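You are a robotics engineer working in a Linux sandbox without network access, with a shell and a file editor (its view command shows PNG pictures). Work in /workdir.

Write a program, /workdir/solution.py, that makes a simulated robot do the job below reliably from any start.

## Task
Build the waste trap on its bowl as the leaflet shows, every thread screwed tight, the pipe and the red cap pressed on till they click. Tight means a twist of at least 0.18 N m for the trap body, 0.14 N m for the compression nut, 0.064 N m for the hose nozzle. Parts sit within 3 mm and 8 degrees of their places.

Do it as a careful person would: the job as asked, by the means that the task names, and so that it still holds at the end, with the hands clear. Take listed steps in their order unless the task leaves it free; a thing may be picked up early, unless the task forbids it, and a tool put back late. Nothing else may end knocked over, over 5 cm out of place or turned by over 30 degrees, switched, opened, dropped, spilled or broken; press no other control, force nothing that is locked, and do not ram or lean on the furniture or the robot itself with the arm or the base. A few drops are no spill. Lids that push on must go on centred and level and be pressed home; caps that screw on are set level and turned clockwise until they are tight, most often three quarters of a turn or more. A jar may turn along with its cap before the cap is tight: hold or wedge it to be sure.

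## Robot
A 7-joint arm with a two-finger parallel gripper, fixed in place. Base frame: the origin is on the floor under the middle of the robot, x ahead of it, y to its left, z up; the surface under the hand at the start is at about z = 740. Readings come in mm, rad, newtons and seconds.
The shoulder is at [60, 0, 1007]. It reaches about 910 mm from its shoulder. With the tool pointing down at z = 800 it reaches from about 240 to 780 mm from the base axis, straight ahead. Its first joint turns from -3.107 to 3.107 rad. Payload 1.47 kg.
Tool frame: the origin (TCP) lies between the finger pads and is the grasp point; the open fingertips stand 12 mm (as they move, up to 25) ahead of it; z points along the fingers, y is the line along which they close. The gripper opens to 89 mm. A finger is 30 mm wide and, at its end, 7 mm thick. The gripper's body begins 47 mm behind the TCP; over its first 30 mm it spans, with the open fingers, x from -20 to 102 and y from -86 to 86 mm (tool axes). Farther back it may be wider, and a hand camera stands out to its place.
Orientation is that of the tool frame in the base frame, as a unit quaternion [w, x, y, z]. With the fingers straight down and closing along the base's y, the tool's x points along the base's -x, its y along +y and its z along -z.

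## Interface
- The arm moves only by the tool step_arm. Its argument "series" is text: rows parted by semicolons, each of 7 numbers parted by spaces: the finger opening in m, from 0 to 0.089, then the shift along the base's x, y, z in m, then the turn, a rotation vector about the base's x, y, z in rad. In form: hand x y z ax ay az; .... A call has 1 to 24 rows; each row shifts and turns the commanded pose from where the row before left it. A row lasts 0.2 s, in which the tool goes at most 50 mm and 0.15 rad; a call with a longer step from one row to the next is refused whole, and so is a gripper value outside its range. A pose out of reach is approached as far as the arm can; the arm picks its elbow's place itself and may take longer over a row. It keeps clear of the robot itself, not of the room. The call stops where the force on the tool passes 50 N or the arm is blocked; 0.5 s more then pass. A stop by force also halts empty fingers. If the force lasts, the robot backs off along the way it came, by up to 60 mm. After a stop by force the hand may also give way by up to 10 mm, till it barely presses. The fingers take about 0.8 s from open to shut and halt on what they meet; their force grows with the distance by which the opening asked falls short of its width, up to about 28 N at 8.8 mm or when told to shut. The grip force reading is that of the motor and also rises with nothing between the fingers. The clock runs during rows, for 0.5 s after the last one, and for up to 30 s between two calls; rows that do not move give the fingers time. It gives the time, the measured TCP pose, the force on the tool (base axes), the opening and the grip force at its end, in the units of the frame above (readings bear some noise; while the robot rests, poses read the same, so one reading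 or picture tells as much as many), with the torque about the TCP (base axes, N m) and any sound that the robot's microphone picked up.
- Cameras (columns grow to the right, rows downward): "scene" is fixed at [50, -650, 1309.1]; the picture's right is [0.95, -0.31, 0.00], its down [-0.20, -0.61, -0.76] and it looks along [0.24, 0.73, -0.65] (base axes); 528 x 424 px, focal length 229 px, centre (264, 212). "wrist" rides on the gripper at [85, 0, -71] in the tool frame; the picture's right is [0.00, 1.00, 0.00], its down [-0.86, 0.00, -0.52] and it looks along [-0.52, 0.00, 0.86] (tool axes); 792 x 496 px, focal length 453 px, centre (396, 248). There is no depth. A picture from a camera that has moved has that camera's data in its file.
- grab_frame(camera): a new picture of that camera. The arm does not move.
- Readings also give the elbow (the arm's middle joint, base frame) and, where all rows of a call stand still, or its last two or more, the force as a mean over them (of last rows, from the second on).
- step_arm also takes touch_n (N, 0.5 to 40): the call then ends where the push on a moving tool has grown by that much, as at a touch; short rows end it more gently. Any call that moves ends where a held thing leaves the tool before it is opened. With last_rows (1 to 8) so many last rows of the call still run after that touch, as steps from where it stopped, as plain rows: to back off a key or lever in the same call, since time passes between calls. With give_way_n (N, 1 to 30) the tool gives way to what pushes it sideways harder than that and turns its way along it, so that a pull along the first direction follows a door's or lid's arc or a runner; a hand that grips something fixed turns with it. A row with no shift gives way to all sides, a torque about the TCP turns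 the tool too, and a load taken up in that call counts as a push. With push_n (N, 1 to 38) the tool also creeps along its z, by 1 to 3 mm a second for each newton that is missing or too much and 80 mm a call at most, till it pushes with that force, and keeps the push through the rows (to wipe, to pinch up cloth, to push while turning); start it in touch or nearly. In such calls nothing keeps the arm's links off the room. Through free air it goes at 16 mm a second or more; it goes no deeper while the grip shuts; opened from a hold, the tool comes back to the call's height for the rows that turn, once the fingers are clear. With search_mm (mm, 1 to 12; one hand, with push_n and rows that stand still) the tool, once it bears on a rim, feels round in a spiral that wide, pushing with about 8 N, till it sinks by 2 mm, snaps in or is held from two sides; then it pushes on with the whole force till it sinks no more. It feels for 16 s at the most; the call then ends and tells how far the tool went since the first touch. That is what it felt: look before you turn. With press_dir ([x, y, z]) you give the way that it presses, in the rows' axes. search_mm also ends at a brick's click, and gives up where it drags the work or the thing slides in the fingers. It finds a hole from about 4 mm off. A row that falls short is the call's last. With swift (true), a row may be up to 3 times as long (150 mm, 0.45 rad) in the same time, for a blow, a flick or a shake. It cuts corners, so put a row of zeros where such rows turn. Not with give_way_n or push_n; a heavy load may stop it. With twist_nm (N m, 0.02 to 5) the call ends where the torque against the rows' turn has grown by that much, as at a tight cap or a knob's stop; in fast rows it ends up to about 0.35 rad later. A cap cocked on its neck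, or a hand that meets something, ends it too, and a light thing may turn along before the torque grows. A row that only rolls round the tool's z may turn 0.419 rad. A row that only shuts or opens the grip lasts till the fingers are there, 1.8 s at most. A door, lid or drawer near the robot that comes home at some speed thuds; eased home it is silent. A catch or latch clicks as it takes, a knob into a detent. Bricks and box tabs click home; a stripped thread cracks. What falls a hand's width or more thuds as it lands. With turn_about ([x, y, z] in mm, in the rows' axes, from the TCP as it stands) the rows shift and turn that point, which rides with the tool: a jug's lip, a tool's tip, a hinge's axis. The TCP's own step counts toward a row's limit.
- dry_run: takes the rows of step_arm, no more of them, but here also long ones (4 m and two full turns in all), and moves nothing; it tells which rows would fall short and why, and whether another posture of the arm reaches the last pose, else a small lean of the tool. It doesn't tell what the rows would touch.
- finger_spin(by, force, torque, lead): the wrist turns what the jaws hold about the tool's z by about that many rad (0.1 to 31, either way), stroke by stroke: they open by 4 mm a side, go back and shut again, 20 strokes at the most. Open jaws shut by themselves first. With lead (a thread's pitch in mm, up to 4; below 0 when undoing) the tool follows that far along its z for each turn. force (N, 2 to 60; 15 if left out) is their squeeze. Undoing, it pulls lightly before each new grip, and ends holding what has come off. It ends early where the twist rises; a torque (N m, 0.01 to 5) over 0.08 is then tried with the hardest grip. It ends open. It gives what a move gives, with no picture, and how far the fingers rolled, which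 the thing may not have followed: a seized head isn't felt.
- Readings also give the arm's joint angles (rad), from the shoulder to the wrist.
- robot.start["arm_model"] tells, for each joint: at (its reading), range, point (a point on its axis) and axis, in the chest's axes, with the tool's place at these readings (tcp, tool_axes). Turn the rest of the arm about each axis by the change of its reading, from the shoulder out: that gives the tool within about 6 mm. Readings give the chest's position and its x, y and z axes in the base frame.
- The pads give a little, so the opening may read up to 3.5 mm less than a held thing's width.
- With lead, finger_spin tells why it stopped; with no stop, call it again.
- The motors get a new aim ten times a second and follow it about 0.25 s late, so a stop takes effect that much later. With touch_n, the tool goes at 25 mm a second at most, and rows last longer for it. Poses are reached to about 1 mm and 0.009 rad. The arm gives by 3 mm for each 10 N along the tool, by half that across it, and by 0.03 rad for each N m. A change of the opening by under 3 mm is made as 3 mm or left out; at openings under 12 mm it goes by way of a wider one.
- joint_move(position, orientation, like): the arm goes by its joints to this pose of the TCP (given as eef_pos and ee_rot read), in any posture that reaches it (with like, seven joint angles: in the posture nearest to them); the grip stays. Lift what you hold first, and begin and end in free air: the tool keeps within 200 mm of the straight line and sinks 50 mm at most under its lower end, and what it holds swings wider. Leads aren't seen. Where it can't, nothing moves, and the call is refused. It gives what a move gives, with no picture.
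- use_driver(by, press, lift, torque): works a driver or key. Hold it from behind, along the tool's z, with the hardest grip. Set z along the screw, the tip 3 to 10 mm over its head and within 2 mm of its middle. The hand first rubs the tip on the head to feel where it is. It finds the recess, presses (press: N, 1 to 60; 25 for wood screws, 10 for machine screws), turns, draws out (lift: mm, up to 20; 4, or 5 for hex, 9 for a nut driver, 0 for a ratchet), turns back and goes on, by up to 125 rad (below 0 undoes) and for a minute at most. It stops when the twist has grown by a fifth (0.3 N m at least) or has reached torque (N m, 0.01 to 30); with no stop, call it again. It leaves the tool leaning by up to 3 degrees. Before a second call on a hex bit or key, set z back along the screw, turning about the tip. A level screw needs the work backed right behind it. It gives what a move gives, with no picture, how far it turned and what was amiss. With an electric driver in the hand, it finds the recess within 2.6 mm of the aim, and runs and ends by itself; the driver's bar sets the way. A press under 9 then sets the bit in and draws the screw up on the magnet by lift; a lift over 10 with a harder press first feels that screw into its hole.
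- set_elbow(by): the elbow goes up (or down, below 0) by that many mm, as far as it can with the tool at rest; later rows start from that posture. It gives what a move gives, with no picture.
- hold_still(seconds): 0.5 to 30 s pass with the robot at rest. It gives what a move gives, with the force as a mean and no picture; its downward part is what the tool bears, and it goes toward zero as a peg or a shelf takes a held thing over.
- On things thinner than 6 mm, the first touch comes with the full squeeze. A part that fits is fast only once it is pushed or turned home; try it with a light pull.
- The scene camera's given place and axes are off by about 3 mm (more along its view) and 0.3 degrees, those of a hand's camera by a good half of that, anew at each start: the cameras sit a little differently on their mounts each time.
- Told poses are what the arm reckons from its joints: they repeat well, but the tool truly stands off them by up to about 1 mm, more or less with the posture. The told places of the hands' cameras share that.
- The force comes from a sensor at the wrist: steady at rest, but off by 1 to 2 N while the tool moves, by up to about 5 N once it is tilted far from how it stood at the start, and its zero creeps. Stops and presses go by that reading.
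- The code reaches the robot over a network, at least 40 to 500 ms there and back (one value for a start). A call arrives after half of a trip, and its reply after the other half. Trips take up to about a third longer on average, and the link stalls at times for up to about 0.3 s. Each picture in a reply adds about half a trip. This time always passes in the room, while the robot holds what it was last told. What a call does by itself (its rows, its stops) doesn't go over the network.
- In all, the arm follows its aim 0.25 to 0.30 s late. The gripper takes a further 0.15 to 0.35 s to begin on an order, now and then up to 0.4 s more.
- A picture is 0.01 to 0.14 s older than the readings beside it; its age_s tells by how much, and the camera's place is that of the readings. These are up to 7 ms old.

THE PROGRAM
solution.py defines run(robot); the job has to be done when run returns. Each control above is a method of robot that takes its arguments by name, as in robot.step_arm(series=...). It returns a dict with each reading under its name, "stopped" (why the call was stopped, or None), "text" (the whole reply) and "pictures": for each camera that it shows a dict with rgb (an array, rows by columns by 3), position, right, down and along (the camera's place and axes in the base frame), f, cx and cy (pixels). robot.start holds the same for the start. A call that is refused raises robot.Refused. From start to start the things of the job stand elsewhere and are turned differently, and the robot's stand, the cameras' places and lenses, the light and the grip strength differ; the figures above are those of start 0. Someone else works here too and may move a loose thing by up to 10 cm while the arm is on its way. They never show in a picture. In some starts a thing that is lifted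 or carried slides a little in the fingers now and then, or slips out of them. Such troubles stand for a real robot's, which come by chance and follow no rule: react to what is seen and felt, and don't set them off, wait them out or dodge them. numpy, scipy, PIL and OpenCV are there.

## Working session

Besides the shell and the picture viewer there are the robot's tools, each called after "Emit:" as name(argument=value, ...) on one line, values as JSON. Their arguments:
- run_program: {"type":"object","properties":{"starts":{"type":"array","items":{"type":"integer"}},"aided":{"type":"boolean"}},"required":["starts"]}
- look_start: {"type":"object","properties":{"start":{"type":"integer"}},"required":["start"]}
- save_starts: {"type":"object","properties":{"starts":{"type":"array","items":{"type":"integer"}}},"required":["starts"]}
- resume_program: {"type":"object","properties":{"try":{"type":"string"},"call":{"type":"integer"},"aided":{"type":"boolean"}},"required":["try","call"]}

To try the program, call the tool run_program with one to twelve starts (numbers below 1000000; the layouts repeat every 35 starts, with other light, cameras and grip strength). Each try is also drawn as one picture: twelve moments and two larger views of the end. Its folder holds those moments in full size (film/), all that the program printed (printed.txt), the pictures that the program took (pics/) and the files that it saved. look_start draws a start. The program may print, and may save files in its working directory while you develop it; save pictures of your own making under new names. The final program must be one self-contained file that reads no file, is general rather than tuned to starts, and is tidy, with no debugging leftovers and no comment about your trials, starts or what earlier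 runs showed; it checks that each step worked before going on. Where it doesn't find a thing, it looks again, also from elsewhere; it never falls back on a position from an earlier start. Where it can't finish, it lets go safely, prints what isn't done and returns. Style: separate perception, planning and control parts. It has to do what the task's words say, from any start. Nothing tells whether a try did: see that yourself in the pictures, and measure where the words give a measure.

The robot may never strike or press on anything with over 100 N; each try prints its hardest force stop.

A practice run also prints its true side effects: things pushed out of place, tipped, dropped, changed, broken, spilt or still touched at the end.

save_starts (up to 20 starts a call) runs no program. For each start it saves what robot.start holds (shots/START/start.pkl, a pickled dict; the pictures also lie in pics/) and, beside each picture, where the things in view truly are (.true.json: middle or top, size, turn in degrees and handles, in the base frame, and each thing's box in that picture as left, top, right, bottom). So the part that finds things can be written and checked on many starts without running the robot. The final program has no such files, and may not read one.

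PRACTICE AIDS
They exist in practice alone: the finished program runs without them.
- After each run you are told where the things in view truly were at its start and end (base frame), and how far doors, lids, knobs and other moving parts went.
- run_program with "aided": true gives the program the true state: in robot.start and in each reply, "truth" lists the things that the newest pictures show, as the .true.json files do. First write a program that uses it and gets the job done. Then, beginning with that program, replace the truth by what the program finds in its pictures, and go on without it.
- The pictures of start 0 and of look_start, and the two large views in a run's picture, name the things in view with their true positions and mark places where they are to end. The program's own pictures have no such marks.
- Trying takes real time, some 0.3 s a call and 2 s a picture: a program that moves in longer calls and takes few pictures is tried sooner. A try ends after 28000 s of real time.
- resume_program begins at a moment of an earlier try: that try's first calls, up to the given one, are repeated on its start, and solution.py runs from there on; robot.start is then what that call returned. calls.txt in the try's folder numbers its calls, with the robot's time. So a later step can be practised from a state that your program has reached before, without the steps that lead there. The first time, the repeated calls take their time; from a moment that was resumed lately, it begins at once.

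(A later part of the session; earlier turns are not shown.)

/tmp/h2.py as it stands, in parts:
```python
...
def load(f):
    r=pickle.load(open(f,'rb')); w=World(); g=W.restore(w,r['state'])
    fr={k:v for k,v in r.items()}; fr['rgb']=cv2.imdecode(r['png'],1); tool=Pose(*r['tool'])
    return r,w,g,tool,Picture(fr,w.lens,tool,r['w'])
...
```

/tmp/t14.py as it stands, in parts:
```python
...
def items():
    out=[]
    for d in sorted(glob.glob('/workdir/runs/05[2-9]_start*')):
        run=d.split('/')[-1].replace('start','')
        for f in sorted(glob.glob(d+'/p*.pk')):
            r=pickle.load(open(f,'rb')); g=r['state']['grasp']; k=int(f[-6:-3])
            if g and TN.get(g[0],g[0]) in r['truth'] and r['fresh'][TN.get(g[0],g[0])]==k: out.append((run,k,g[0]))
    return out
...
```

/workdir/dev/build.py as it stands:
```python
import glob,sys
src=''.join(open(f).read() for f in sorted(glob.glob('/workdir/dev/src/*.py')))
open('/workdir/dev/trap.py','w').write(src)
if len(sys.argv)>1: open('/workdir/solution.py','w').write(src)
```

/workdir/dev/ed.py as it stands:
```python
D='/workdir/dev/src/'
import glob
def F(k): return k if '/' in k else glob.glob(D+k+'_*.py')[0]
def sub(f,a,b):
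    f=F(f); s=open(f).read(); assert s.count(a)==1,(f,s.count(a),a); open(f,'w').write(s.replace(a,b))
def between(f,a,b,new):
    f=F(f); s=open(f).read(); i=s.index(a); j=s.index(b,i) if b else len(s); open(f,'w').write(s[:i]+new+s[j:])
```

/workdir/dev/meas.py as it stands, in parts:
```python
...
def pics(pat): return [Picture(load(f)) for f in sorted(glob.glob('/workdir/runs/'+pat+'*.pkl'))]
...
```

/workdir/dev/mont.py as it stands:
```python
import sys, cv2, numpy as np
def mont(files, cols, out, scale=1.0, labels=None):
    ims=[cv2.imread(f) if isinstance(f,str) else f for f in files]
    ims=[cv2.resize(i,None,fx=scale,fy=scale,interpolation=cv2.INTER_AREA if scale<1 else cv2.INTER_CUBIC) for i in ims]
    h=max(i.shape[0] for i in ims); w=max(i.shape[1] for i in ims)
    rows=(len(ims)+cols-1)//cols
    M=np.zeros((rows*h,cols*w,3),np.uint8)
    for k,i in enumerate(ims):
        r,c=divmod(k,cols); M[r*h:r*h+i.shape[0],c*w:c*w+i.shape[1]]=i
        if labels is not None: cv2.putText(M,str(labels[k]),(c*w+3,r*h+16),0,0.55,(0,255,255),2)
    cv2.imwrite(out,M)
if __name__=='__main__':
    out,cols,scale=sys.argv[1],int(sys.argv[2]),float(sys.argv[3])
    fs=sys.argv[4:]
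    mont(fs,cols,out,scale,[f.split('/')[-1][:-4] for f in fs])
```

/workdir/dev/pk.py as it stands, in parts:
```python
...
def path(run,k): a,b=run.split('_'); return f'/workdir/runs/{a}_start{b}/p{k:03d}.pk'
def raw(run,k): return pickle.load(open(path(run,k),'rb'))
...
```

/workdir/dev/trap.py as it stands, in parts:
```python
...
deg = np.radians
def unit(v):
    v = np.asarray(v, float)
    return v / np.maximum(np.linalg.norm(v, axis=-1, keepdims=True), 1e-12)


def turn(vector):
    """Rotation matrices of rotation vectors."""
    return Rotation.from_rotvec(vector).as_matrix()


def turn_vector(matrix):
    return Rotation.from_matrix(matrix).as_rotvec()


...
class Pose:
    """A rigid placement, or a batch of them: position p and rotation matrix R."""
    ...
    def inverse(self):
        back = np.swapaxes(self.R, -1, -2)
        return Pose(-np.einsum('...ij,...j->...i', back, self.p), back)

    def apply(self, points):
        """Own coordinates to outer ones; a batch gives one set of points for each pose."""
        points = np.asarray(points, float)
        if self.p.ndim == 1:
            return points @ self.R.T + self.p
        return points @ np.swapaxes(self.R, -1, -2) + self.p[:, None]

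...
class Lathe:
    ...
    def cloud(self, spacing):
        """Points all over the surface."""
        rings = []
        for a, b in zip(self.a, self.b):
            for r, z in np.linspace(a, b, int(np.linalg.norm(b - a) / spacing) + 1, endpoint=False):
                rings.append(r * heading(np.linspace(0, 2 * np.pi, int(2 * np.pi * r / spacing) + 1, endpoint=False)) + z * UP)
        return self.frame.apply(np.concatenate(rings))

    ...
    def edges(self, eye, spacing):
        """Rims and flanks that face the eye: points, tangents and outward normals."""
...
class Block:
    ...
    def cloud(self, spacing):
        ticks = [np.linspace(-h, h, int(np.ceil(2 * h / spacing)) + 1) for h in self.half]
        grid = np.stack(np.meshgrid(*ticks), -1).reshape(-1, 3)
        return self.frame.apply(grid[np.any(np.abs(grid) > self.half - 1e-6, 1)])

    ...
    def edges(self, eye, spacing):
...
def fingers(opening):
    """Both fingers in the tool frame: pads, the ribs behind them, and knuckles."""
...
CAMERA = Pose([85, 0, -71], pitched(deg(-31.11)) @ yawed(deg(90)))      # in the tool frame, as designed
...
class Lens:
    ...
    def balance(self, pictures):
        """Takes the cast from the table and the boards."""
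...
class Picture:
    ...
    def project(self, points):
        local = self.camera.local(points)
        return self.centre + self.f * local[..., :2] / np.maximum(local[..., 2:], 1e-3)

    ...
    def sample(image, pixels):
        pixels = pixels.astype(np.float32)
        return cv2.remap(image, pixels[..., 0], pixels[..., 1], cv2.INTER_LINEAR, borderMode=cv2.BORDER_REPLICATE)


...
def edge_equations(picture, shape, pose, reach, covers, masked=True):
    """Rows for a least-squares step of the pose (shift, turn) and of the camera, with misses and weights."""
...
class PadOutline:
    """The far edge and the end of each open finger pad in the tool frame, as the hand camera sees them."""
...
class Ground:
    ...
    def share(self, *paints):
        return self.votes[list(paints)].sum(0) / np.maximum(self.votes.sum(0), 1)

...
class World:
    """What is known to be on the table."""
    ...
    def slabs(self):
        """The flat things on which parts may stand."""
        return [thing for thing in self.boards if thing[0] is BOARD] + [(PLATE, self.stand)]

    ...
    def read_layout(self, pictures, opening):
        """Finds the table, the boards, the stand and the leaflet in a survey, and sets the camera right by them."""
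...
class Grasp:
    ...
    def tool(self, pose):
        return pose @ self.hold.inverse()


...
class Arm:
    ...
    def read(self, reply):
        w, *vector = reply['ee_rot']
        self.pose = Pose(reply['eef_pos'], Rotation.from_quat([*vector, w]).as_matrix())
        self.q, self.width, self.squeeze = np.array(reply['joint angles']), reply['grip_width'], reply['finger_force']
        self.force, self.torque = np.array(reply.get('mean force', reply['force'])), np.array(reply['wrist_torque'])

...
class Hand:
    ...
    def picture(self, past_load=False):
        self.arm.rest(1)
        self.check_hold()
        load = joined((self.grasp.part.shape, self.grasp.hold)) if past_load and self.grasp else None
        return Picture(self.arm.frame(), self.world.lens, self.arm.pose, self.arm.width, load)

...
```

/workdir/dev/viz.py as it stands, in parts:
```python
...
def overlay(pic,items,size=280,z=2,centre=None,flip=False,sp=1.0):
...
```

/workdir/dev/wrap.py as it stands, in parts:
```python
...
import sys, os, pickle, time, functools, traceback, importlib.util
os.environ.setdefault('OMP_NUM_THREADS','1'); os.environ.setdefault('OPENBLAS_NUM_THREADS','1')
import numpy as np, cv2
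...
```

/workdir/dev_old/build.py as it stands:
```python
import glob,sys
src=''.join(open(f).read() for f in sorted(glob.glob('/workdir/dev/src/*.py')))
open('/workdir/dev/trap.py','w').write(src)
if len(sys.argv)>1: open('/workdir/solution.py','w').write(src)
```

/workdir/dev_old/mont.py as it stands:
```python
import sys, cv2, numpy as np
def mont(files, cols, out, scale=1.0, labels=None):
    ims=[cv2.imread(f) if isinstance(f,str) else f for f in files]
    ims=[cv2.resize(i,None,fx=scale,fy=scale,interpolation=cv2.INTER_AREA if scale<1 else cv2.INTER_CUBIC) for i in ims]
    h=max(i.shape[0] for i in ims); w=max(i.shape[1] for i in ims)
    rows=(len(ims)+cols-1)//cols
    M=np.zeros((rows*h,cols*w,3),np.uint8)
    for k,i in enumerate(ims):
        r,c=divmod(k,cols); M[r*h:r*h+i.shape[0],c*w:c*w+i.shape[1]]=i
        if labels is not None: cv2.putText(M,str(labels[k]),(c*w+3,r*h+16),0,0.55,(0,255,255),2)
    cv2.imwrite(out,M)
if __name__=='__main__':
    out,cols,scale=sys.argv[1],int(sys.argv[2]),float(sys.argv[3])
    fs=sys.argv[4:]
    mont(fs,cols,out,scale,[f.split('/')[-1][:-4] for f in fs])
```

```bash
cd /workdir && cat dev/pk.py; python3 dev/pk.py 3 0.65 078_342:1 078_342:3 078_342:5 078_342:7 078_342:9 078_342:18 078_342:22 078_342:30 078_342:53
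```

```text
import pickle,cv2,numpy as np,sys,glob
sys.path.insert(0,'/workdir/dev')
from mont import mont
def path(run,k): a,b=run.split('_'); return f'/workdir/runs/{a}_start{b}/p{k:03d}.pk'
def raw(run,k): return pickle.load(open(path(run,k),'rb'))
def img(run,k): return cv2.imdecode(raw(run,k)['png'],1)
def picture(run,k,world=None):
    import trap,wrap as dev
    d=raw(run,k); w=world or trap.World()
    g=None if world else dev.restore(w,d['state'])
    d['rgb']=cv2.imdecode(d['png'],1); p=trap.Picture(d,w.lens,trap.Pose(*d['tool']),d['w']); p.rgb=d['rgb']; p.truth=d['truth']; p.grasp=g
    return p,w
if __name__=='__main__':
    crop=None; args=sys.argv[3:]
    if args[0].startswith('c'): crop=list(map(int,args[0][1:].split(','))); args=args[1:]
    ims=[img(a.split(':')[0],int(a.split(':')[1]))[:,:,::-1] for a in args]
    if crop: ims=[i[crop[1]:crop[3],crop[0]:crop[2]] for i in ims]
    mont([np.ascontiguousarray(i) for i in ims],int(sys.argv[1]),'/workdir/out/m.png',float(sys.argv[2]),args)
```

View /workdir/out/m.png

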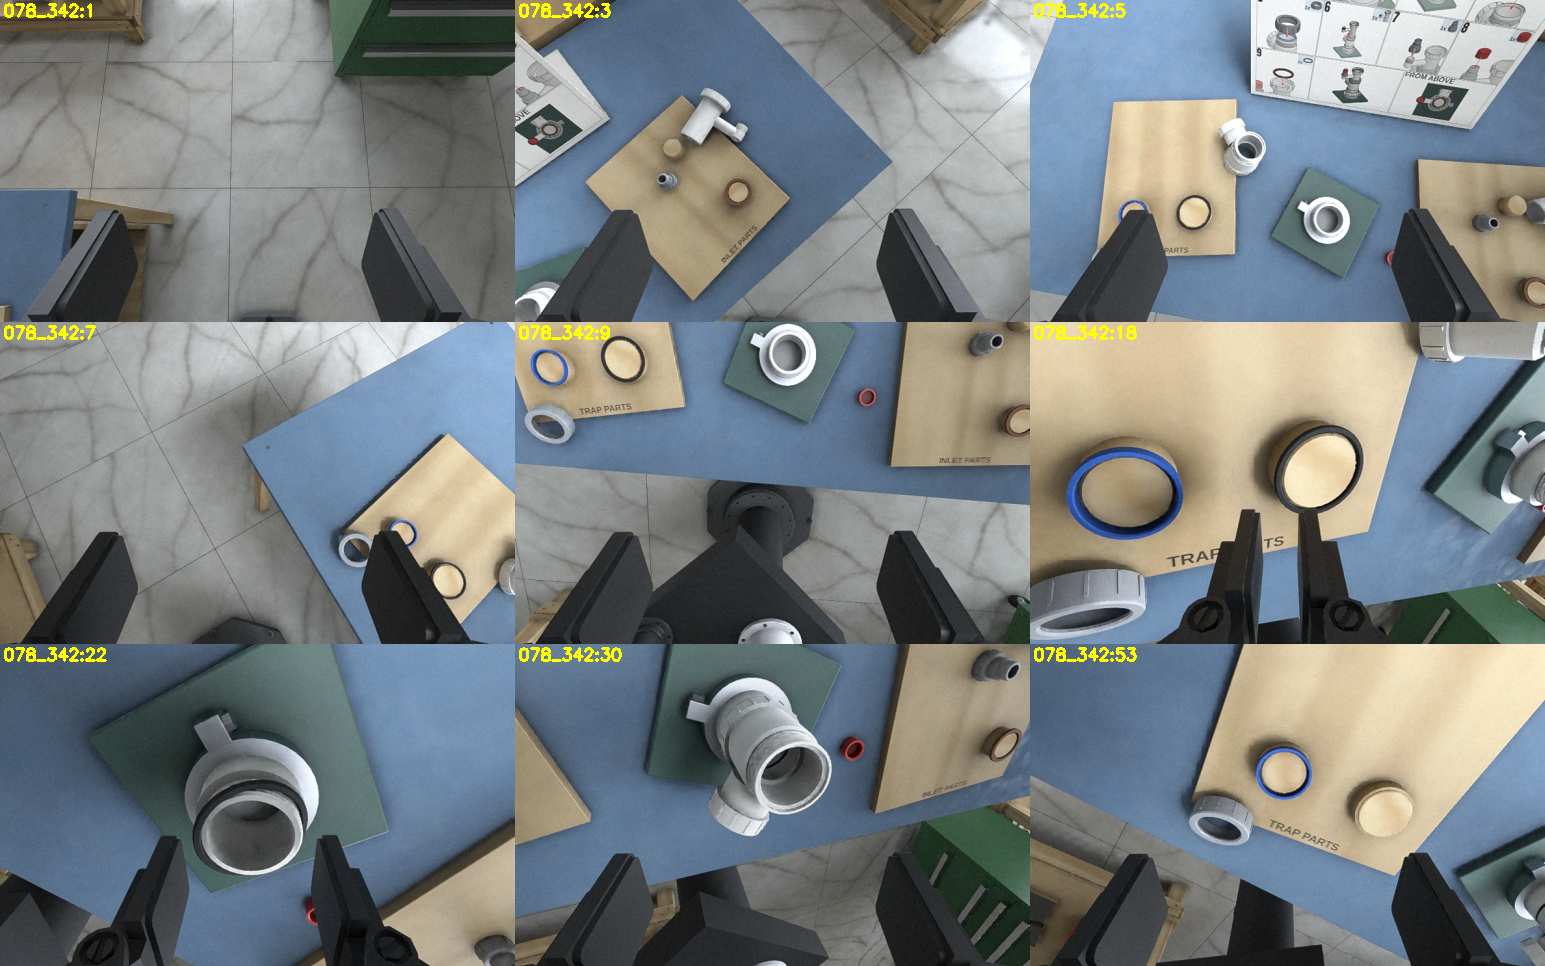

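```bash
cd /workdir && cat > /tmp/cal.py <<'E'
import sys,glob,pickle,re; sys.path.insert(0,'/workdir/dev')
import numpy as np, trap
from pk import raw
np.set_printoptions(precision=2,suppress=True,linewidth=200)
for d in sorted(glob.glob('/workdir/runs/07[268]_start*')):
    run=d.split('/')[-1].replace('start','')
    try: r=raw(run,15)
    except Exception: continue
    p,R=r['state']['mount']
    L=open(d+'/log.txt').read()
    s=[float(x) for x in re.findall(r'read_on_trap\(\) -> S.* s([\d.]+) m',L)]
    print(run,p,np.degrees(trap.turn_vector(R)),'f',round(r['f'],1),'sharp',round(np.mean(s),2), np.median(r['state']['offsets'],0))
E
python3 /tmp/cal.py; cat dev/viz.py | head -40
```

```text
072_233 [-0.19  0.12  4.9 ] [0.15 0.21 0.01] f 452.6 sharp 0.57 [0.76 0.31 0.08]
072_280 [-0.6  -0.57  1.23] [ 0.04 -0.01 -0.18] f 452.6 sharp 0.58 [0.19 0.96 0.09]
072_281 [ 0.6  -1.38 -1.56] [-0.17  0.01  0.13] f 452.6 sharp 0.49 [0.47 1.25 0.16]
072_282 [-0.94  0.3   0.98] [-0.09  0.07  0.05] f 452.6 sharp 0.5 [-0.76 -0.64  0.17]
072_283 [-0.27  1.09 -1.26] [ 0.07  0.24 -0.09] f 452.6 sharp 0.5 [ 1.02 -0.01  0.1 ]
072_284 [-1.63  0.18  1.5 ] [-0.1   0.03  0.04] f 452.6 sharp 0.49 [-0.69  0.9   0.18]
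072_285 [ 1.61 -0.44 -0.77] [-0.07  0.22  0.11] f 452.6 sharp 0.54 [-0.36 -0.79  0.23]
072_286 [ 1.86 -2.35  2.08] [-0.2   0.28 -0.01] f 452.6 sharp 0.56 [0.17 0.94 0.14]
072_287 [ 0.5  -0.28  0.24] [ 0.04 -0.04  0.15] f 452.6 sharp 0.55 [-0.9   0.1   0.04]
072_288 [-0.71 -2.32 -2.93] [-0.19  0.08  0.03] f 452.6 sharp 0.55 [-0.78  0.6   0.16]
072_289 [-0.64 -1.67 -0.93] [-0.08  0.06  0.02] f 452.6 sharp 0.6 [-0.28 -0.79  0.1 ]
072_290 [ 0.47 -0.05  1.  ] [0.19 0.16 0.07] f 452.6 sharp 0.55 [ 0.97 -0.26  0.19]
076_291 [ 0.61  1.86 -3.63] [ 0.15  0.05 -0.28] f 452.6 sharp 0.55 [ 0.01 -0.9   0.18]
076_292 [ 0.99 -0.32 -0.64] [ 0.05 -0.02  0.04] f 452.6 sharp 0.55 [-0.61 -0.71  0.21]
076_293 [-0.9  -1.18 -1.92] [ 0.01  0.09 -0.06] f 452.6 sharp 0.56 [1.27 0.02 0.23]
076_294 [ 0.17  0.6  -2.65] [ 0.08 -0.11  0.18] f 452.6 sharp 0.58 [0.35 0.86 0.08]
076_295 [0.33 0.55 3.18] [-0.13 -0.   -0.06] f 452.6 sharp 0.46 [-0.08  0.94  0.11]
076_296 [-1.09 -1.24 -2.11] [-0.31 -0.12  0.01] f 452.6 sharp 0.43 [ 0.45 -0.57  0.06]
076_297 [ 0.7  -0.87  5.9 ] [ 0.12  0.18 -0.12] f 452.6 sharp 0.56 [ 0.27 -1.03  0.17]
076_298 [ 1.36  1.6  -0.76] [0.12 0.01 0.16] f 452.6 sharp 0.49 [-0.76  1.08  0.24]
076_299 [ 1.04  0.74 -2.41] [-0.32  0.07  0.03] f 452.6 sharp 0.57 [1.36 0.52 0.18]
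076_303 [ 1.78 -2.57  0.36] [-0.02 -0.07 -0.05] f 452.6 sharp 0.53 [ 1.21 -0.11  0.28]
076_312 [ 0.13  1.54 -1.79] [ 0.11 -0.09  0.02] f 452.6 sharp 0.52 [0.45 0.97 0.2 ]
076_314 [-0.34 -0.57  1.87] [-0.14  0.1   0.19] f 452.6 sharp 0.51 [-0.92 -0.76  0.39]
078_332 [-0.46 -0.35  1.58] [ 0.18 -0.01 -0.08] f 452.6 sharp 0.56 [0.46 1.12 0.24]
078_333 [ 0.65 -3.08  0.33] [-0.22  0.09  0.03] f 452.6 sharp 0.54 [-1.11 -0.14  0.22]
078_334 [ 0.33 -1.48  0.26] [-0.09  0.1  -0.22] f 452.6 sharp 0.61 [0.87 0.48 0.09]
078_335 [ 0.42  0.5  -3.32] [ 0.18 -0.02  0.04] f 452.6 sharp 0.54 [-0.58 -0.55  0.18]
078_336 [ 0.07 -1.49 -2.61] [-0.21  0.13 -0.01] f 452.6 sharp 0.54 [ 0.57 -0.71  0.17]
078_337 [-0.94 -0.73 -2.06] [-0.15  0.06 -0.06] f 452.6 sharp 0.52 [ 1.25 -0.43  0.2 ]
078_338 [-0.53  0.93 -0.75] [ 0.11  0.18 -0.06] f 452.6 sharp 0.52 [-0.04  0.95  0.1 ]
078_339 [-0.51 -0.71  2.6 ] [ 0.11 -0.02 -0.09] f 452.6 sharp 0.5 [1.01 0.65 0.21]
078_340 [-0.52  0.72  0.94] [ 0.05 -0.06 -0.04] f 452.6 sharp 0.57 [-0.64 -0.7   0.23]
078_341 [-0.66  0.2  -3.46] [ 0.03  0.06 -0.07] f 452.6 sharp 0.58 [-1.02 -0.07  0.23]
078_342 [ 1.06 -0.54 -1.15] [-0.03  0.31  0.14] f 452.6 sharp 0.34 [-0.2   1.19  0.25]
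078_343 [-1.6   1.01 -1.05] [ 0.02  0.03 -0.03] f 452.6 sharp 0.53 [ 1.03 -0.61  0.17]
import pickle
from trap import *
from mont import mont
np.set_printoptions(precision=2,suppress=True,linewidth=200)
def load(f): return pickle.load(open(f,'rb'))
def overlay(pic,items,size=280,z=2,centre=None,flip=False,sp=1.0):
    pts=[]
    for sh,pose in items:
        p,_,_=sh.edges(pose.local(pic.camera.p),sp); pts.append((pic.project(pose.apply(p)),np.ones(len(p),bool)))
    allp=np.vstack([p for p,o in pts]) if pts else np.zeros((0,2))
    c=(allp.min(0)+allp.max(0))/2 if centre is None else np.array(centre,float)
    if size is None: size=max(40,np.ptp(allp,axis=0).max()*1.15); z=z/size
    n=int(round(size*z)); M=np.array([[z,0,n/2-c[0]*z],[0,z,n/2-c[1]*z]])
    im=cv2.warpAffine(np.ascontiguousarray(pic.rgb[:,:,::-1]),M,(n,n),flags=cv2.INTER_CUBIC)
    for p,o in pts:
        for (x,y),oo in zip(p@M[:,:2].T+M[:,2],o):
            if abs(x)<1e4 and abs(y)<1e4: cv2.circle(im,(int(x*8),int(y*8)),7,(0,0,255) if oo else (0,200,0),-1,cv2.LINE_AA,3)
    return np.ascontiguousarray(im[::-1,::-1]) if flip else im
```

```bash
cd /workdir && cat > /tmp/cal2.py <<'E'
import sys,glob,pickle,re; sys.path.insert(0,'/workdir/dev')
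import numpy as np, trap, cv2
from trap import *
from pk import raw,picture
from viz import overlay
from mont import mont
np.set_printoptions(precision=2,suppress=True,linewidth=200)
run=sys.argv[1]
w=World(); pics=[picture(run,k,w)[0] for k in range(1,12)]
w.read_layout(pics,88.8)
print('mount',w.lens.mount.p,np.degrees(turn_vector(w.lens.mount.R)))
for sh,po in w.slabs(): print(po.p,np.degrees(po.yaw))
print({k:(v['centre'],v['yaw']) for k,v in raw(run,11)['truth'].items() if 'board' in k or 'stand' in k})
for p in pics:
    o=[]
    for k,(sh,po) in enumerate([*w.slabs(),(PadOutline(88.8),p.tool)]):
        rows,miss,wt=edge_equations(p,sh,po,4,(),masked=k<3)
        o.append(f'{len(miss):4d} m{np.average(abs(miss),weights=wt+1e-9) if len(miss) else 0:.2f} w{wt.mean() if len(miss) else 0:.2f}')
    print(' | '.join(o))
ims=[]
for k in (0,2,4):
  for c in ((170,380),(620,380)):
    p=pics[k]; ims.append(overlay(p,[(PadOutline(88.8),p.tool)],size=130,z=3.5,centre=c))
mont([i for i in ims],3,'/workdir/out/m.png',1.0,[str(i) for i in range(6)])
E
python3 /tmp/cal2.py 078_342; python3 /tmp/cal2.py 078_341 | head -20; python3 /tmp/cal2.py 078_342 >/dev/null
```

```text
mount [ 1.1 -0.5 -1.2] [-0.   0.3  0.1]
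[240.5 613.7 740. ] 146.25455355169825
[619.5 196.2 740. ] 141.12267130058274
[416.9 388.7 740. ] 115.66810609542445
{'trap bowl stand': ([417.0, 386.0, 770.0], 115.0), 'trap parts board': ([242.0, 611.0, 754.0], -34.0), 'inlet parts board': ([619.0, 194.0, 759.0], -39.0)}
   0 m0.00 w0.00 |    0 m0.00 w0.00 |    0 m0.00 w0.00 |  155 m0.32 w0.61
   0 m0.00 w0.00 |   73 m0.70 w0.64 |    0 m0.00 w0.00 |  155 m0.26 w0.58
   0 m0.00 w0.00 |  231 m0.94 w0.70 |   26 m1.29 w0.55 |  155 m0.14 w0.53
  74 m0.88 w0.56 |  237 m0.74 w0.79 |  109 m0.69 w0.73 |  155 m0.29 w0.64
 230 m0.89 w0.68 |   70 m0.57 w0.86 |  116 m0.82 w0.71 |  155 m0.32 w0.58
 259 m1.03 w0.72 |    0 m0.00 w0.00 |   47 m0.89 w0.68 |  155 m0.29 w0.61
 173 m0.94 w0.70 |    0 m0.00 w0.00 |    0 m0.00 w0.00 |  155 m0.17 w0.53
 146 m1.02 w0.67 |   46 m0.59 w0.87 |  124 m1.09 w0.66 |  155 m0.49 w0.69
 111 m0.57 w0.79 |  129 m0.40 w0.92 |   92 m0.67 w0.73 |  155 m0.33 w0.66
  33 m0.52 w0.86 |  109 m0.31 w0.95 |  117 m0.82 w0.66 |  155 m0.16 w0.52
   0 m0.00 w0.00 |  124 m0.64 w0.83 |   28 m0.76 w0.75 |  155 m0.41 w0.69
mount [-0.7  0.2 -3.5] [ 0.   0.1 -0.1]
[129.1 681.4 740. ] 145.1965423818197
[531.5 308.9 740. ] 137.47657709507072
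[285.4 471.5 740. ] -66.95160646184215
{'trap bowl stand': ([285.0, 472.0, 770.0], -67.0), 'inlet parts board': ([532.0, 309.0, 759.0], -42.0), 'trap parts board': ([129.0, 682.0, 754.0], -35.0)}
   0 m0.00 w0.00 |    0 m0.00 w0.00 |    0 m0.00 w0.00 |  160 m0.10 w0.97
   0 m0.00 w0.00 |   31 m0.92 w0.69 |    0 m0.00 w0.00 |  160 m0.07 w0.97
   0 m0.00 w0.00 |  238 m0.58 w0.84 |    0 m0.00 w0.00 |  160 m0.09 w0.98
   0 m0.00 w0.00 |  214 m0.42 w0.91 |   46 m0.55 w0.74 |  160 m0.12 w0.94
 158 m0.79 w0.76 |  219 m0.45 w0.88 |  149 m0.28 w0.86 |  160 m0.09 w0.95
 264 m0.35 w0.92 |   55 m0.31 w0.94 |  147 m0.53 w0.81 |  160 m0.10 w0.96
 207 m0.48 w0.86 |    0 m0.00 w0.00 |   42 m0.89 w0.69 |  160 m0.07 w0.97
  78 m0.76 w0.84 |  130 m0.64 w0.84 |  186 m0.70 w0.75 |  160 m0.25 w0.96
  76 m0.35 w0.88 |  171 m0.49 w0.88 |  142 m0.53 w0.80 |  160 m0.15 w0.96
   0 m0.00 w0.00 |  206 m0.45 w0.83 |   80 m0.64 w0.68 |  160 m0.07 w0.96
   0 m0.00 w0.00 |  109 m0.61 w0.78 |    0 m0.00 w0.00 |  160 m0.08 w0.98
```

View /workdir/out/m.png

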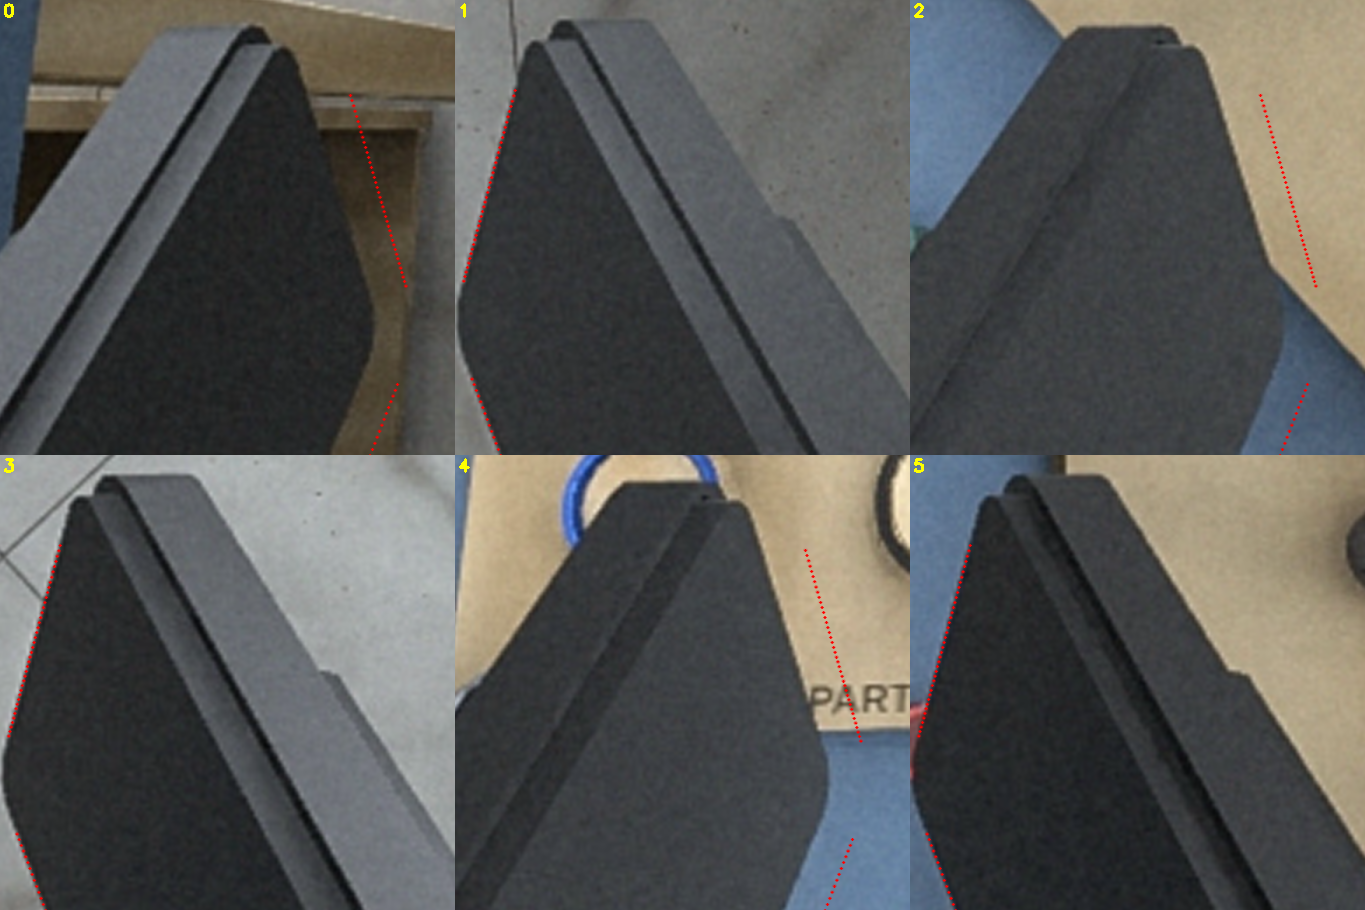

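```bash
cd /workdir && nproc && cat > /tmp/cal3.py <<'E'
import os; os.environ['OMP_NUM_THREADS']='1'; os.environ['OPENBLAS_NUM_THREADS']='1'
import sys,glob,pickle,re,time; sys.path.insert(0,'/workdir/dev')
import numpy as np, trap, cv2
cv2.setNumThreads(1)
from trap import *
from pk import raw,picture
np.set_printoptions(precision=2,suppress=True,linewidth=200)
def one(run):
    w=World(); pics=[picture(run,k,w)[0] for k in range(1,12)]
    pics=[p for p,k in zip(pics,range(1,12))]
    w.read_layout(pics,88.8); m0=w.lens.mount
    pad=lambda: np.mean([edge_equations(p,PadOutline(88.8),p.tool,4,(),masked=False)[2].mean() for p in pics])
    out=f'{run} {m0.p} {np.degrees(turn_vector(m0.R))} pad {pad():.2f} |'
    rng=np.random.default_rng(int(run[-3:])); told=[p.told for p in pics]; tool=[p.tool for p in pics]; bad=[]
    for i in range(int(sys.argv[1])):
        err=Pose(rng.uniform(-1,1,3)*[4.5,4.5,10],turn(rng.normal(0,deg(0.2),3)))
        w2=World(); w2.lens=w.lens; w.lens.mount=Pose()
        for p,t in zip(pics,told): p.told=t@m0@err.inverse(); p.camera=p.told
        w2.read_layout(pics,88.8); d=(err.inverse()@w.lens.mount)
        if np.linalg.norm(d.p)>0.6: bad.append(f'{err.p}->{d.p} {pad():.2f}')
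    return out+f' bad {len(bad)} '+' '.join(bad[:2])
if __name__=='__main__':
    from multiprocessing import Pool
    runs=[d.split('/')[-1].replace('start','') for d in sorted(glob.glob(f'/workdir/runs/{sys.argv[2]}_start*'))]
    with Pool(4) as P:
        for o in P.imap(one,runs): print(o,flush=True)
E
time python3 /tmp/cal3.py 6 078
```

```text
2
078_332 [-0.5 -0.4  1.4] [ 0.2 -0.  -0.1] pad 0.95 | bad 5 [-3.3  2.4 -4.1]->[ 2.6 -4.3  3. ] 0.34 [ 4.5 -2.7 -0.2]->[-5.6  2.   0.9] 0.13
078_333 [ 0.6 -3.1  0.3] [-0.2  0.1  0. ] pad 0.96 | bad 5 [3.8 3.  1.1]->[-3.  -6.6 -1.3] 0.27 [0.3 2.1 8.4]->[-1.5 -1.1 -3.4] 0.56
078_334 [ 0.3 -1.5  0.1] [-0.1  0.1 -0.2] pad 0.96 | bad 4 [-0.5 -0.9 -8.9]->[2.1 1.5 5.1] 0.56 [ 0.7  4.5 -8.8]->[ 0.2 -5.6  7.3] 0.43
078_335 [ 0.4  0.5 -3.3] [ 0.2 -0.   0. ] pad 0.94 | bad 3 [-1.6 -0.7 -8.2]->[2.1 1.5 4.8] 0.53 [ 3.3  2.2 -6.2]->[-2.6  1.9  6. ] 0.51
078_336 [ 0.1 -1.5 -2.4] [-0.2  0.1 -0. ] pad 0.94 | bad 4 [ 4.  -1.5  9.3]->[-3.5 -2.3 -7.9] 0.59 [2.4 1.2 5.4]->[-2.3 -1.7 -5.3] 0.59
078_337 [-0.9 -0.7 -2.1] [-0.2  0.1 -0.1] pad 0.94 | bad 5 [-4.2 -1.9  5.5]->[ 1.1 -0.9 -2.6] 0.52 [ 3.4  3.5 -8.3]->[-4.4 -4.1  6.7] 0.39
078_338 [-0.5  0.9 -0.9] [ 0.1  0.2 -0.1] pad 0.96 | bad 3 [ 3.3 -3.9  3.8]->[-2.4  7.3 -1.4] 0.46 [-4.1 -0.1 -4.4]->[ 2.9 -4.2  3.5] 0.30
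078_339 [-0.5 -0.7  2.6] [ 0.1 -0.  -0.1] pad 0.91 | bad 2 [-1.9  3.6  8.5]->[ 1.9 -1.4 -4.2] 0.47 [ 3.   3.7 -1.9]->[-2.5 -7.1  1.3] 0.46
078_340 [-0.5  0.7  0.9] [ 0.  -0.1 -0. ] pad 0.97 | bad 4 [3.  0.6 5.5]->[-2.1 -1.4 -4.5] 0.59 [ 3.3 -4.1  1.9]->[-2.5  7.  -1.2] 0.50
078_341 [-0.7  0.2 -3.5] [ 0.   0.1 -0.1] pad 0.96 | bad 2 [ 1.9  3.8 -6.4]->[-2.6 -8.3  2.1] 0.53 [-4.4  4.5 -1.7]->[ 3.7 -7.   4.3] 0.31
078_342 [ 1.1 -0.5 -1.2] [-0.   0.3  0.1] pad 0.60 | bad 6 [ 0.9 -0.3 -7.2]->[1.7 1.3 4. ] 0.96 [ 1.2 -4.3 -4.8]->[-0.4  7.1  2.8] 0.56
078_343 [-1.6  1.  -1.1] [ 0.  0. -0.] pad 0.94 | bad 4 [ 2.6 -3.8 -4.7]->[-1.5  1.2  3.5] 0.60 [-2.1 -3.  -9.4]->[2.7 1.9 5.8] 0.56
real	2m6.737s
user	4m8.008s
sys	0m2.238s
```

```bash
cd /workdir && python3 - <<'E'
import sys; sys.path.insert(0,'dev')
from ed import sub
sub('20','''        self.camera = self.told @ lens.mount
        hidden = np.zeros(self.size[::-1], np.uint8)
        for piece in fingers(round(opening)).pieces + (load.pieces if load else ()):
            corners = np.clip(self.project(tool.apply(piece.cloud(8))), -1e4, 1e4)
            cv2.fillConvexPoly(hidden, cv2.convexHull(corners.astype(np.int32)), 1)
        self.free = cv2.dilate(hidden, np.ones((11, 11), np.uint8)) == 0
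        self.painted = functools.lru_cache(maxsize=None)(self.painted)
''','''        self.in_the_way = [tool.apply(piece.cloud(8)) for piece in fingers(round(opening)).pieces + (load.pieces if load else ())]
        self.painted = functools.lru_cache(maxsize=None)(self.painted)
        self.place_camera()

    def place_camera(self):
        """Sets the camera, and the mask with it, by how it is now known to sit."""
        self.camera = self.told @ self.lens.mount
        hidden = np.zeros(self.size[::-1], np.uint8)
        for corners in self.in_the_way:
            cv2.fillConvexPoly(hidden, cv2.convexHull(np.clip(self.project(corners), -1e4, 1e4).astype(np.int32)), 1)
        self.free = cv2.dilate(hidden, np.ones((11, 11), np.uint8)) == 0
''')
sub('20','''    def paints(self, hues):
''','''    def remount(self, mount, pictures):
        self.mount = mount
        for picture in pictures:
            picture.place_camera()

    def paints(self, hues):
''')
sub('20','''def calibrate(lens, pictures, slabs, opening):
''','''def rough_mount(pictures, opening):
    """The shift of the camera that lays the pads' outline best on the edges that all the pictures share."""
    picture, shared = pictures[0], cv2.GaussianBlur(np.mean([picture.tones.mean(-1) for picture in pictures], 0), (0, 0), 2)
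    points, tangents, _ = PadOutline(opening).edges(None, 4)
    shifts = np.array(list(itertools.product(np.arange(-7, 7.1, 0.5), np.arange(-7, 7.1, 0.5), np.arange(-14, 14.1))))
    pixels, ahead = (picture.centre + picture.f * local[..., :2] / local[..., 2:]
                     for local in (CAMERA.local(points + step * tangents) - shifts[:, None] for step in (0, 1)))
    across = 2 * unit(ahead - pixels)[..., ::-1] * [1, -1]
    steps = np.abs(picture.sample(shared, pixels + across) - picture.sample(shared, pixels - across))
    return Pose(shifts[np.sqrt(steps).mean(1).argmax()])


def calibrate(lens, pictures, slabs, opening):
''')
sub('20','''        lens.mount = lens.mount @ Pose(steps[-1, :3], turn(steps[-1, 3:]))
        for picture in pictures:
            picture.camera = picture.told @ lens.mount
''','''        lens.remount(lens.mount @ Pose(steps[-1, :3], turn(steps[-1, 3:])), pictures)
''')
sub('28','''        self.lens.balance(pictures)
''','''        self.lens.remount(rough_mount(pictures, opening), pictures)
        self.lens.balance(pictures)
''')
E
python3 dev/build.py && sed -i 's/p.told=t@m0@err.inverse(); p.camera=p.told/p.told=t@m0@err.inverse(); p.camera=p.told/' /tmp/cal3.py && grep -n "p.told=" /tmp/cal3.py
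```

```text
18:        for p,t in zip(pics,told): p.told=t@m0@err.inverse(); p.camera=p.told
```

```bash
cd /workdir && python3 - <<'E'
import sys; sys.path.insert(0,'dev')
from ed import sub
sub('20','''    pixels, ahead = (picture.centre + picture.f * local[..., :2] / local[..., 2:]
                     for local in (CAMERA.local(points + step * tangents) - shifts[:, None] for step in (0, 1)))
''','''    told = [picture.told.local(picture.tool.apply(points + step * tangents)) - shifts[:, None] for step in (0, 1)]
    pixels, ahead = (picture.centre + picture.f * local[..., :2] / local[..., 2:] for local in told)
''')
E
python3 dev/build.py && sed -i 's/Pool(4)/Pool(2)/' /tmp/cal3.py && time python3 /tmp/cal3.py 6 078
```

```text
078_332 [-0.5 -0.4  1.4] [ 0.2 -0.  -0.1] pad 0.95 | bad 0 
078_333 [ 0.7 -3.1  0.3] [-0.2  0.1  0. ] pad 0.96 | bad 0 
078_334 [ 0.3 -1.5  0.1] [-0.1  0.1 -0.2] pad 0.96 | bad 0 
078_335 [ 0.4  0.5 -3.3] [ 0.2 -0.   0. ] pad 0.94 | bad 0 
078_336 [ 0.1 -1.5 -2.4] [-0.2  0.1 -0. ] pad 0.94 | bad 0 
078_337 [-0.9 -0.7 -2.1] [-0.2  0.1 -0.1] pad 0.94 | bad 0 
078_338 [-0.5  0.9 -0.9] [ 0.1  0.2 -0.1] pad 0.96 | bad 0 
078_339 [-0.5 -0.7  2.6] [ 0.1 -0.  -0.1] pad 0.91 | bad 0 
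078_340 [-0.5  0.7  0.9] [ 0.  -0.1 -0. ] pad 0.97 | bad 0 
078_341 [-0.7  0.2 -3.5] [ 0.   0.1 -0.1] pad 0.96 | bad 0 
078_342 [2.8 0.7 2.9] [-0.1  0.2  0.2] pad 0.96 | bad 0 
078_343 [-1.6  1.  -1.1] [ 0.  0. -0.] pad 0.94 | bad 0 
real	1m59.156s
user	3m50.375s
sys	0m4.915s
```

```bash
cd /workdir && time python3 /tmp/cal3.py 1 '07[26]' | cut -c1-150; grep "^==" runs/078_start342/log.txt | cut -c1-200 | grep -v "carry()\|close_on" | tail -42
```

```text
072_233 [-0.2  0.1  4.9] [0.1 0.2 0. ] pad 0.96 | bad 0 
072_280 [-0.6 -0.5  1.4] [ 0.  -0.  -0.2] pad 0.97 | bad 0 
072_281 [ 0.6 -1.4 -1.2] [-0.2  0.   0.1] pad 0.95 | bad 0 
072_282 [-0.9  0.3  1. ] [-0.1  0.1  0. ] pad 0.94 | bad 0 
072_283 [-0.3  1.1 -1.3] [ 0.1  0.2 -0.1] pad 0.96 | bad 0 
072_284 [-1.6  0.2  1.5] [-0.1  0.   0. ] pad 0.92 | bad 0 
072_285 [ 1.6 -0.5 -0.8] [-0.1  0.2  0.1] pad 0.95 | bad 0 
072_286 [ 1.8 -2.3  2.1] [-0.2  0.3 -0. ] pad 0.96 | bad 0 
072_287 [ 0.5 -0.3  0.2] [ 0.  -0.   0.2] pad 0.94 | bad 0 
072_288 [-0.7 -2.3 -2.9] [-0.2  0.1  0. ] pad 0.95 | bad 0 
072_289 [-0.6 -1.7 -0.9] [-0.1  0.1  0. ] pad 0.96 | bad 0 
072_290 [ 0.5 -0.   1. ] [0.2 0.2 0.1] pad 0.97 | bad 0 
076_291 [ 0.6  1.9 -3.3] [ 0.1  0.1 -0.3] pad 0.96 | bad 0 
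076_292 [ 1.  -0.3 -0.6] [ 0.1 -0.   0. ] pad 0.96 | bad 0 
076_293 [-0.9 -1.2 -2.1] [ 0.   0.1 -0.1] pad 0.95 | bad 0 
076_294 [ 0.2  0.6 -2.7] [ 0.1 -0.1  0.2] pad 0.97 | bad 0 
076_295 [0.3 0.5 3.2] [-0.1 -0.  -0.1] pad 0.91 | bad 0 
076_296 [-1.1 -1.3 -2.1] [-0.3 -0.1  0. ] pad 0.92 | bad 0 
076_297 [ 0.7 -0.8  6.1] [ 0.1  0.2 -0.1] pad 0.97 | bad 0 
076_298 [ 1.4  1.6 -0.9] [0.1 0.  0.2] pad 0.93 | bad 0 
076_299 [ 1.   0.7 -2.4] [-0.3  0.1  0. ] pad 0.95 | bad 0 
076_303 [ 1.8 -2.6  0.4] [-0.  -0.1 -0.1] pad 0.93 | bad 0 
076_312 [ 0.1  1.5 -1.6] [ 0.1 -0.1  0. ] pad 0.97 | bad 0 
076_314 [-0.3 -0.6  2. ] [-0.1  0.1  0.2] pad 0.94 | bad 0 
==     track_stand() -> True <[425.8 388.4 742.7] t0.0 y110.7>true@0:[425.0, 385.0, 770.0] t0 y110.0 z[740.0, 801.0]
==     touch_down() -> -2.15 
== HEARD ['heard: snap'] #1063
==     press() -> 24.5 
==   thumb(red cap 46) -> [24.5 -3.85] 
== inspect(red cap) #1066 t=2174
==   track_stand() -> True <[426.2 388.4 741.1] t0.0 y110.3>true@0:[425.0, 385.0, 770.0] t0 y110.0 z[740.0, 801.0]
==   read_on_trap() -> S(<[456.6 329.3 915.6] t0.6 y117.3> o0.72 s0.49 m0.87) mid[456.5 329.3 922.1] true@0:[455.0, 326.0, 921.0] t0 y-70.0 z[915.0, 928.0]
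== inspect -> <[456.6 329.3 915.6] t0.6 y117.3> 
== ======== flat washer call 1073 cpu 204
== find_loose(flat washer) #1073 t=2181
==   survey() #1073 t=2181
==     read_layout([pic154 pic155 pic156 pic157 ..] 88.8) -> True  cpu3
==     search(flat washer [pic154 pic155 pic156 pic157 ..]) -> S(<[619.8 102.5 765.8] t0.0 y4.1> o0.91 s0.71 m1.54) mid[619.8 102.5 767.8] true@0:[621.0, 102.0, 768.0] t0 y-39.0 z[766.0, 770.0]
==   search(flat washer [pic165 pic166]) -> S(<[619.9 102.1 765.1] t0.0 y8.3> o0.91 s0.73 m1.59) mid[619.9 102.1 767.1] true@0:[621.0, 102.0, 768.0] t0 y-39.0 z[766.0, 770.0]
== find_loose -> <[619.9 102.1 765.1] t0.0 y8.3> 
== transfer() -> T(G(w46/60 <[ 0.  -0.  23.2] t180.0 y-0.0>) rest None) 
== pick(G(w46/60 <[ 0.  -0.  23.2] t180.0 y-0.0>)) #1115 t=2229
==   recheck(flat washer pic167) -> <[620.6 102.2 765.4] t0.0 y8.3> mid[620.6 102.2 767.4] true@0:[621.0, 102.0, 768.0] t0 y-39.0 z[766.0, 770.0]
==   read_hold() -> <[ 0.2  0.1 21.9] t179.9 y0.0> true@0:[621.0, 102.0, 793.0] t1 y-39.0 z[791.0, 796.0]
== set_on() #1125 t=2243
==   hover() #1125 t=2243
== HEARD ['heard: thud'] #1126
==     carry SETBACK it has left the fingers
==   hover SETBACK it has left the fingers
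== set_on SETBACK it has left the fingers
== recover() #1127 t=2260
== find_loose(flat washer) #1129 t=2262
==   search(flat washer [pic169 pic170]) -> S(<[571.6 363.6 739.5] t0.0 y-1.3> o0.82 s0.71 m1.46) mid[571.6 363.6 741.5] true@0:[572.0, 364.0, 742.0] t0 y-14.0 z[740.0, 744.0]
== find_loose -> <[571.6 363.6 739.5] t0.0 y-1.3> 
== transfer() -> T(G(w12/18 <[-0.  16.2 25.7] t180.0 y-30.0>) rest None) 
== pick(G(w12/18 <[-0.  16.2 25.7] t180.0 y-30.0>)) #1138 t=2270
==   recheck(flat washer pic171) -> <[571.8 363.1 740.1] t0.0 y-1.3> mid[571.8 363.1 742.1] true@0:[572.0, 364.0, 742.0] t0 y-14.0 z[740.0, 744.0]
==   read_hold() -> <[ 0.5 17.4 24.4] t179.5 y-30.0> true@0:[572.0, 363.0, 767.0] t0 y-16.0 z[765.0, 769.0]
== set_on() #1150 t=2288
==   hover() #1150 t=2288
== HEARD ['heard: thud'] #1151
==     carry SETBACK it has left the fingers
==   hover SETBACK it has left the fingers
== set_on SETBACK it has left the fingers
== ABORT
== END t=2302 cpu=212
real	1m16.678s
user	2m28.063s
sys	0m3.213s
```

```bash
cd /workdir && grep "^==" runs/078_start338/log.txt | cut -c1-200 | grep -v "carry()\|close_on" | sed -n '/======== red cap/,/======== flat/p' | head -60
```

```text
== ======== red cap call 464 cpu 102
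== find_loose(red cap) #464 t=1024
==   search(red cap [pic71 pic72]) -> S(<[617.3 441.4 752.5] t180.0 y70.8> o0.95 s0.50 m1.57) mid[617.3 441.4 746. ] true@0:[618.0, 442.0, 746.0] t180 y-36.0 z[740.0, 753.0]
== find_loose -> <[617.3 441.4 752.5] t180.0 y70.8> 
== transfer() -> T(G(w24/38 <[-5.5  0.  19. ] t58.0 y-30.6>) rest <[567.1 294.1 765.5] t102.0 y96.5>) 
== pick(G(w24/38 <[-5.5  0.  19. ] t58.0 y-30.6>)) #471 t=1037
==   recheck(red cap pic73) -> <[617.9 441.  753.7] t179.1 y70.8> mid[617.9 440.9 747.2] true@0:[618.0, 442.0, 746.0] t180 y-36.0 z[740.0, 753.0]
==   read_hold() -> <[-5.7 -0.  19.7] t57.5 y-30.3> true@0:[618.0, 442.0, 772.0] t180 y-36.0 z[765.0, 778.0]
== put_down(<[567.1 294.1 765.5] t102.0 y96.5>) #484 t=1058
==   read_hold() -> <[-6.7  0.1 20.4] t57.8 y-30.6> true@0:[562.0, 290.0, 795.0] t102 y-51.0 z[781.0, 808.0]
==   touch_down() -> -9.77 
== find_loose(red cap) #493 t=1087
==   search(red cap [pic76 pic77]) -> S(<[562.6 288.  763.2] t90.0 y-50.2> o0.98 s0.68 m1.17) mid[567.6 292.2 763.2] true@0:[567.0, 292.0, 764.0] t90 y-51.0 z[750.0, 777.0]
== find_loose -> <[562.6 288.  763.2] t90.0 y-50.2> 
== transfer() -> T(G(w24/38 <[-11.5   0.   24.2] t110.0 y72.0>) rest <[269.7 519.2 740. ] t0.0 y-26.4>) 
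== pick(G(w24/38 <[-11.5   0.   24.2] t110.0 y72.0>)) #502 t=1097
==   recheck(red cap pic78) -> <[561.9 287.7 763.2] t90.2 y-50.5> mid[566.9 291.8 763.2] true@0:[567.0, 292.0, 764.0] t90 y-51.0 z[750.0, 777.0]
==   read_hold() -> <[-11.7  -0.1  23.5] t110.0 y71.9> true@0:[568.0, 292.0, 789.0] t90 y-51.0 z[775.0, 802.0]
== put_down(<[269.7 519.2 740. ] t0.0 y-26.4>) #514 t=1116
==   read_hold() -> <[-10.2   0.1  23.2] t110.7 y71.2> true@0:[269.0, 519.0, 777.0] t180 y-61.0 z[770.0, 783.0]
==   touch_down() -> -5.18 
== find_loose(red cap) #523 t=1155
==   search(red cap [pic81 pic82]) -> S(<[268.3 518.4 752.7] t180.0 y41.4> o0.98 s0.62 m1.71) mid[268.3 518.4 746.2] true@0:[269.0, 519.0, 746.0] t180 y-60.0 z[740.0, 753.0]
== find_loose -> <[268.3 518.4 752.7] t180.0 y41.4> 
== transfer() -> T(G(w24/38 <[-5.5 -0.  19. ] t58.0 y43.6>) rest <[272.9 524.7 753.8] t102.0 y-7.6>) 
== pick(G(w24/38 <[-5.5 -0.  19. ] t58.0 y43.6>)) #534 t=1170
==   recheck(red cap pic83) -> <[268.9 518.4 753.7] t179.0 y41.4> mid[269.  518.3 747.2] true@0:[269.0, 519.0, 746.0] t180 y-60.0 z[740.0, 753.0]
==   read_hold() -> <[-6.  -0.3 20.1] t57.6 y43.2> true@0:[269.0, 519.0, 771.0] t180 y-60.0 z[765.0, 778.0]
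== put_down(<[272.9 524.7 753.8] t102.0 y-7.6>) #546 t=1190
==   read_hold() -> <[-6.4 -0.3 20.1] t58.1 y43.7> true@0:[270.0, 519.0, 783.0] t102 y-40.0 z[765.0, 800.0]
==   touch_down() -> -9.64 
== find_loose(red cap) #555 t=1211
==   search(red cap [pic86 pic87]) -> S(<[276.7 526.8 751.8] t91.1 y-29.0> o0.92 s0.48 m1.20) mid[273.3 521.2 751.6] true@0:[273.0, 522.0, 752.0] t90 y-32.0 z[736.0, 768.0]
== find_loose -> <[276.7 526.8 751.8] t91.1 y-29.0> 
== transfer() -> T(G(w24/38 <[-0.7 -0.  26.7] t140.0 y149.4>) rest <[237.8 488.6 740. ] t0.0 y24.4>) 
== pick(G(w24/38 <[-0.7 -0.  26.7] t140.0 y149.4>)) #564 t=1221
==   recheck(red cap pic88) -> <[276.8 526.3 752.7] t89.8 y-32.3> mid[273.4 520.8 752.7] true@0:[273.0, 522.0, 752.0] t90 y-32.0 z[736.0, 768.0]
==   read_hold() -> <[-0.  -0.3 26.8] t138.5 y148.1> true@0:[273.0, 522.0, 777.0] t90 y-32.0 z[760.0, 793.0]
== put_down(<[237.8 488.6 740. ] t0.0 y24.4>) #574 t=1238
==   read_hold() -> <[-2.3 -0.3 28.9] t139.1 y148.6> true@0:[239.0, 490.0, 778.0] t1 y121.0 z[771.0, 784.0]
==   touch_down() -> -1.73 
== recover() #583 t=1259
== find_loose(red cap) #585 t=1262
==   search(red cap [pic91 pic92]) -> S(<[238.2 486.7 739.6] t0.0 y1.1> o0.97 s0.64 m1.58) mid[238.2 486.7 746.1] true@0:[238.0, 488.0, 746.0] t0 y115.0 z[740.0, 753.0]
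== find_loose -> <[238.2 486.7 739.6] t0.0 y1.1> 
== transfer() -> T(G(w24/38 <[ 4.5  0.  26.5] t180.0 y53.7>) rest None) 
== pick(G(w24/38 <[ 4.5  0.  26.5] t180.0 y53.7>)) #596 t=1277
==   recheck(red cap pic93) -> <[238.2 487.2 740.1] t0.0 y1.1> mid[238.2 487.2 746.6] true@0:[238.0, 488.0, 746.0] t0 y115.0 z[740.0, 753.0]
==   read_hold() -> <[ 4.   0.  27.6] t179.9 y53.6> true@0:[238.0, 487.0, 772.0] t0 y115.0 z[765.0, 778.0]
== set_on() #606 t=1292
==   hover() #606 t=1292
==     read_hold() -> <[ 3.7  0.  27.7] t179.9 y53.6> true@0:[462.0, 436.0, 954.0] t0 y92.0 z[947.0, 960.0]
==     track_stand() -> True <[396.6 425.3 739.5] t0.0 y-170.5>true@0:[397.0, 426.0, 770.0] t0 y-171.0 z[740.0, 801.0]
==   hover -> <[461.7 435.7 914.5] t0.0 y-20.9> 
==   touch_down() -> -2.2 
==   press() -> 2.59 
== press_home(red cap) #618 t=1323
==     track_stand() -> True <[396.8 425.7 739.6] t0.0 y-170.7>true@0:[397.0, 426.0, 770.0] t0 y-171.0 z[740.0, 801.0]
==     touch_down() -> 0.969 
== HEARD ['heard: snap'] #640
```

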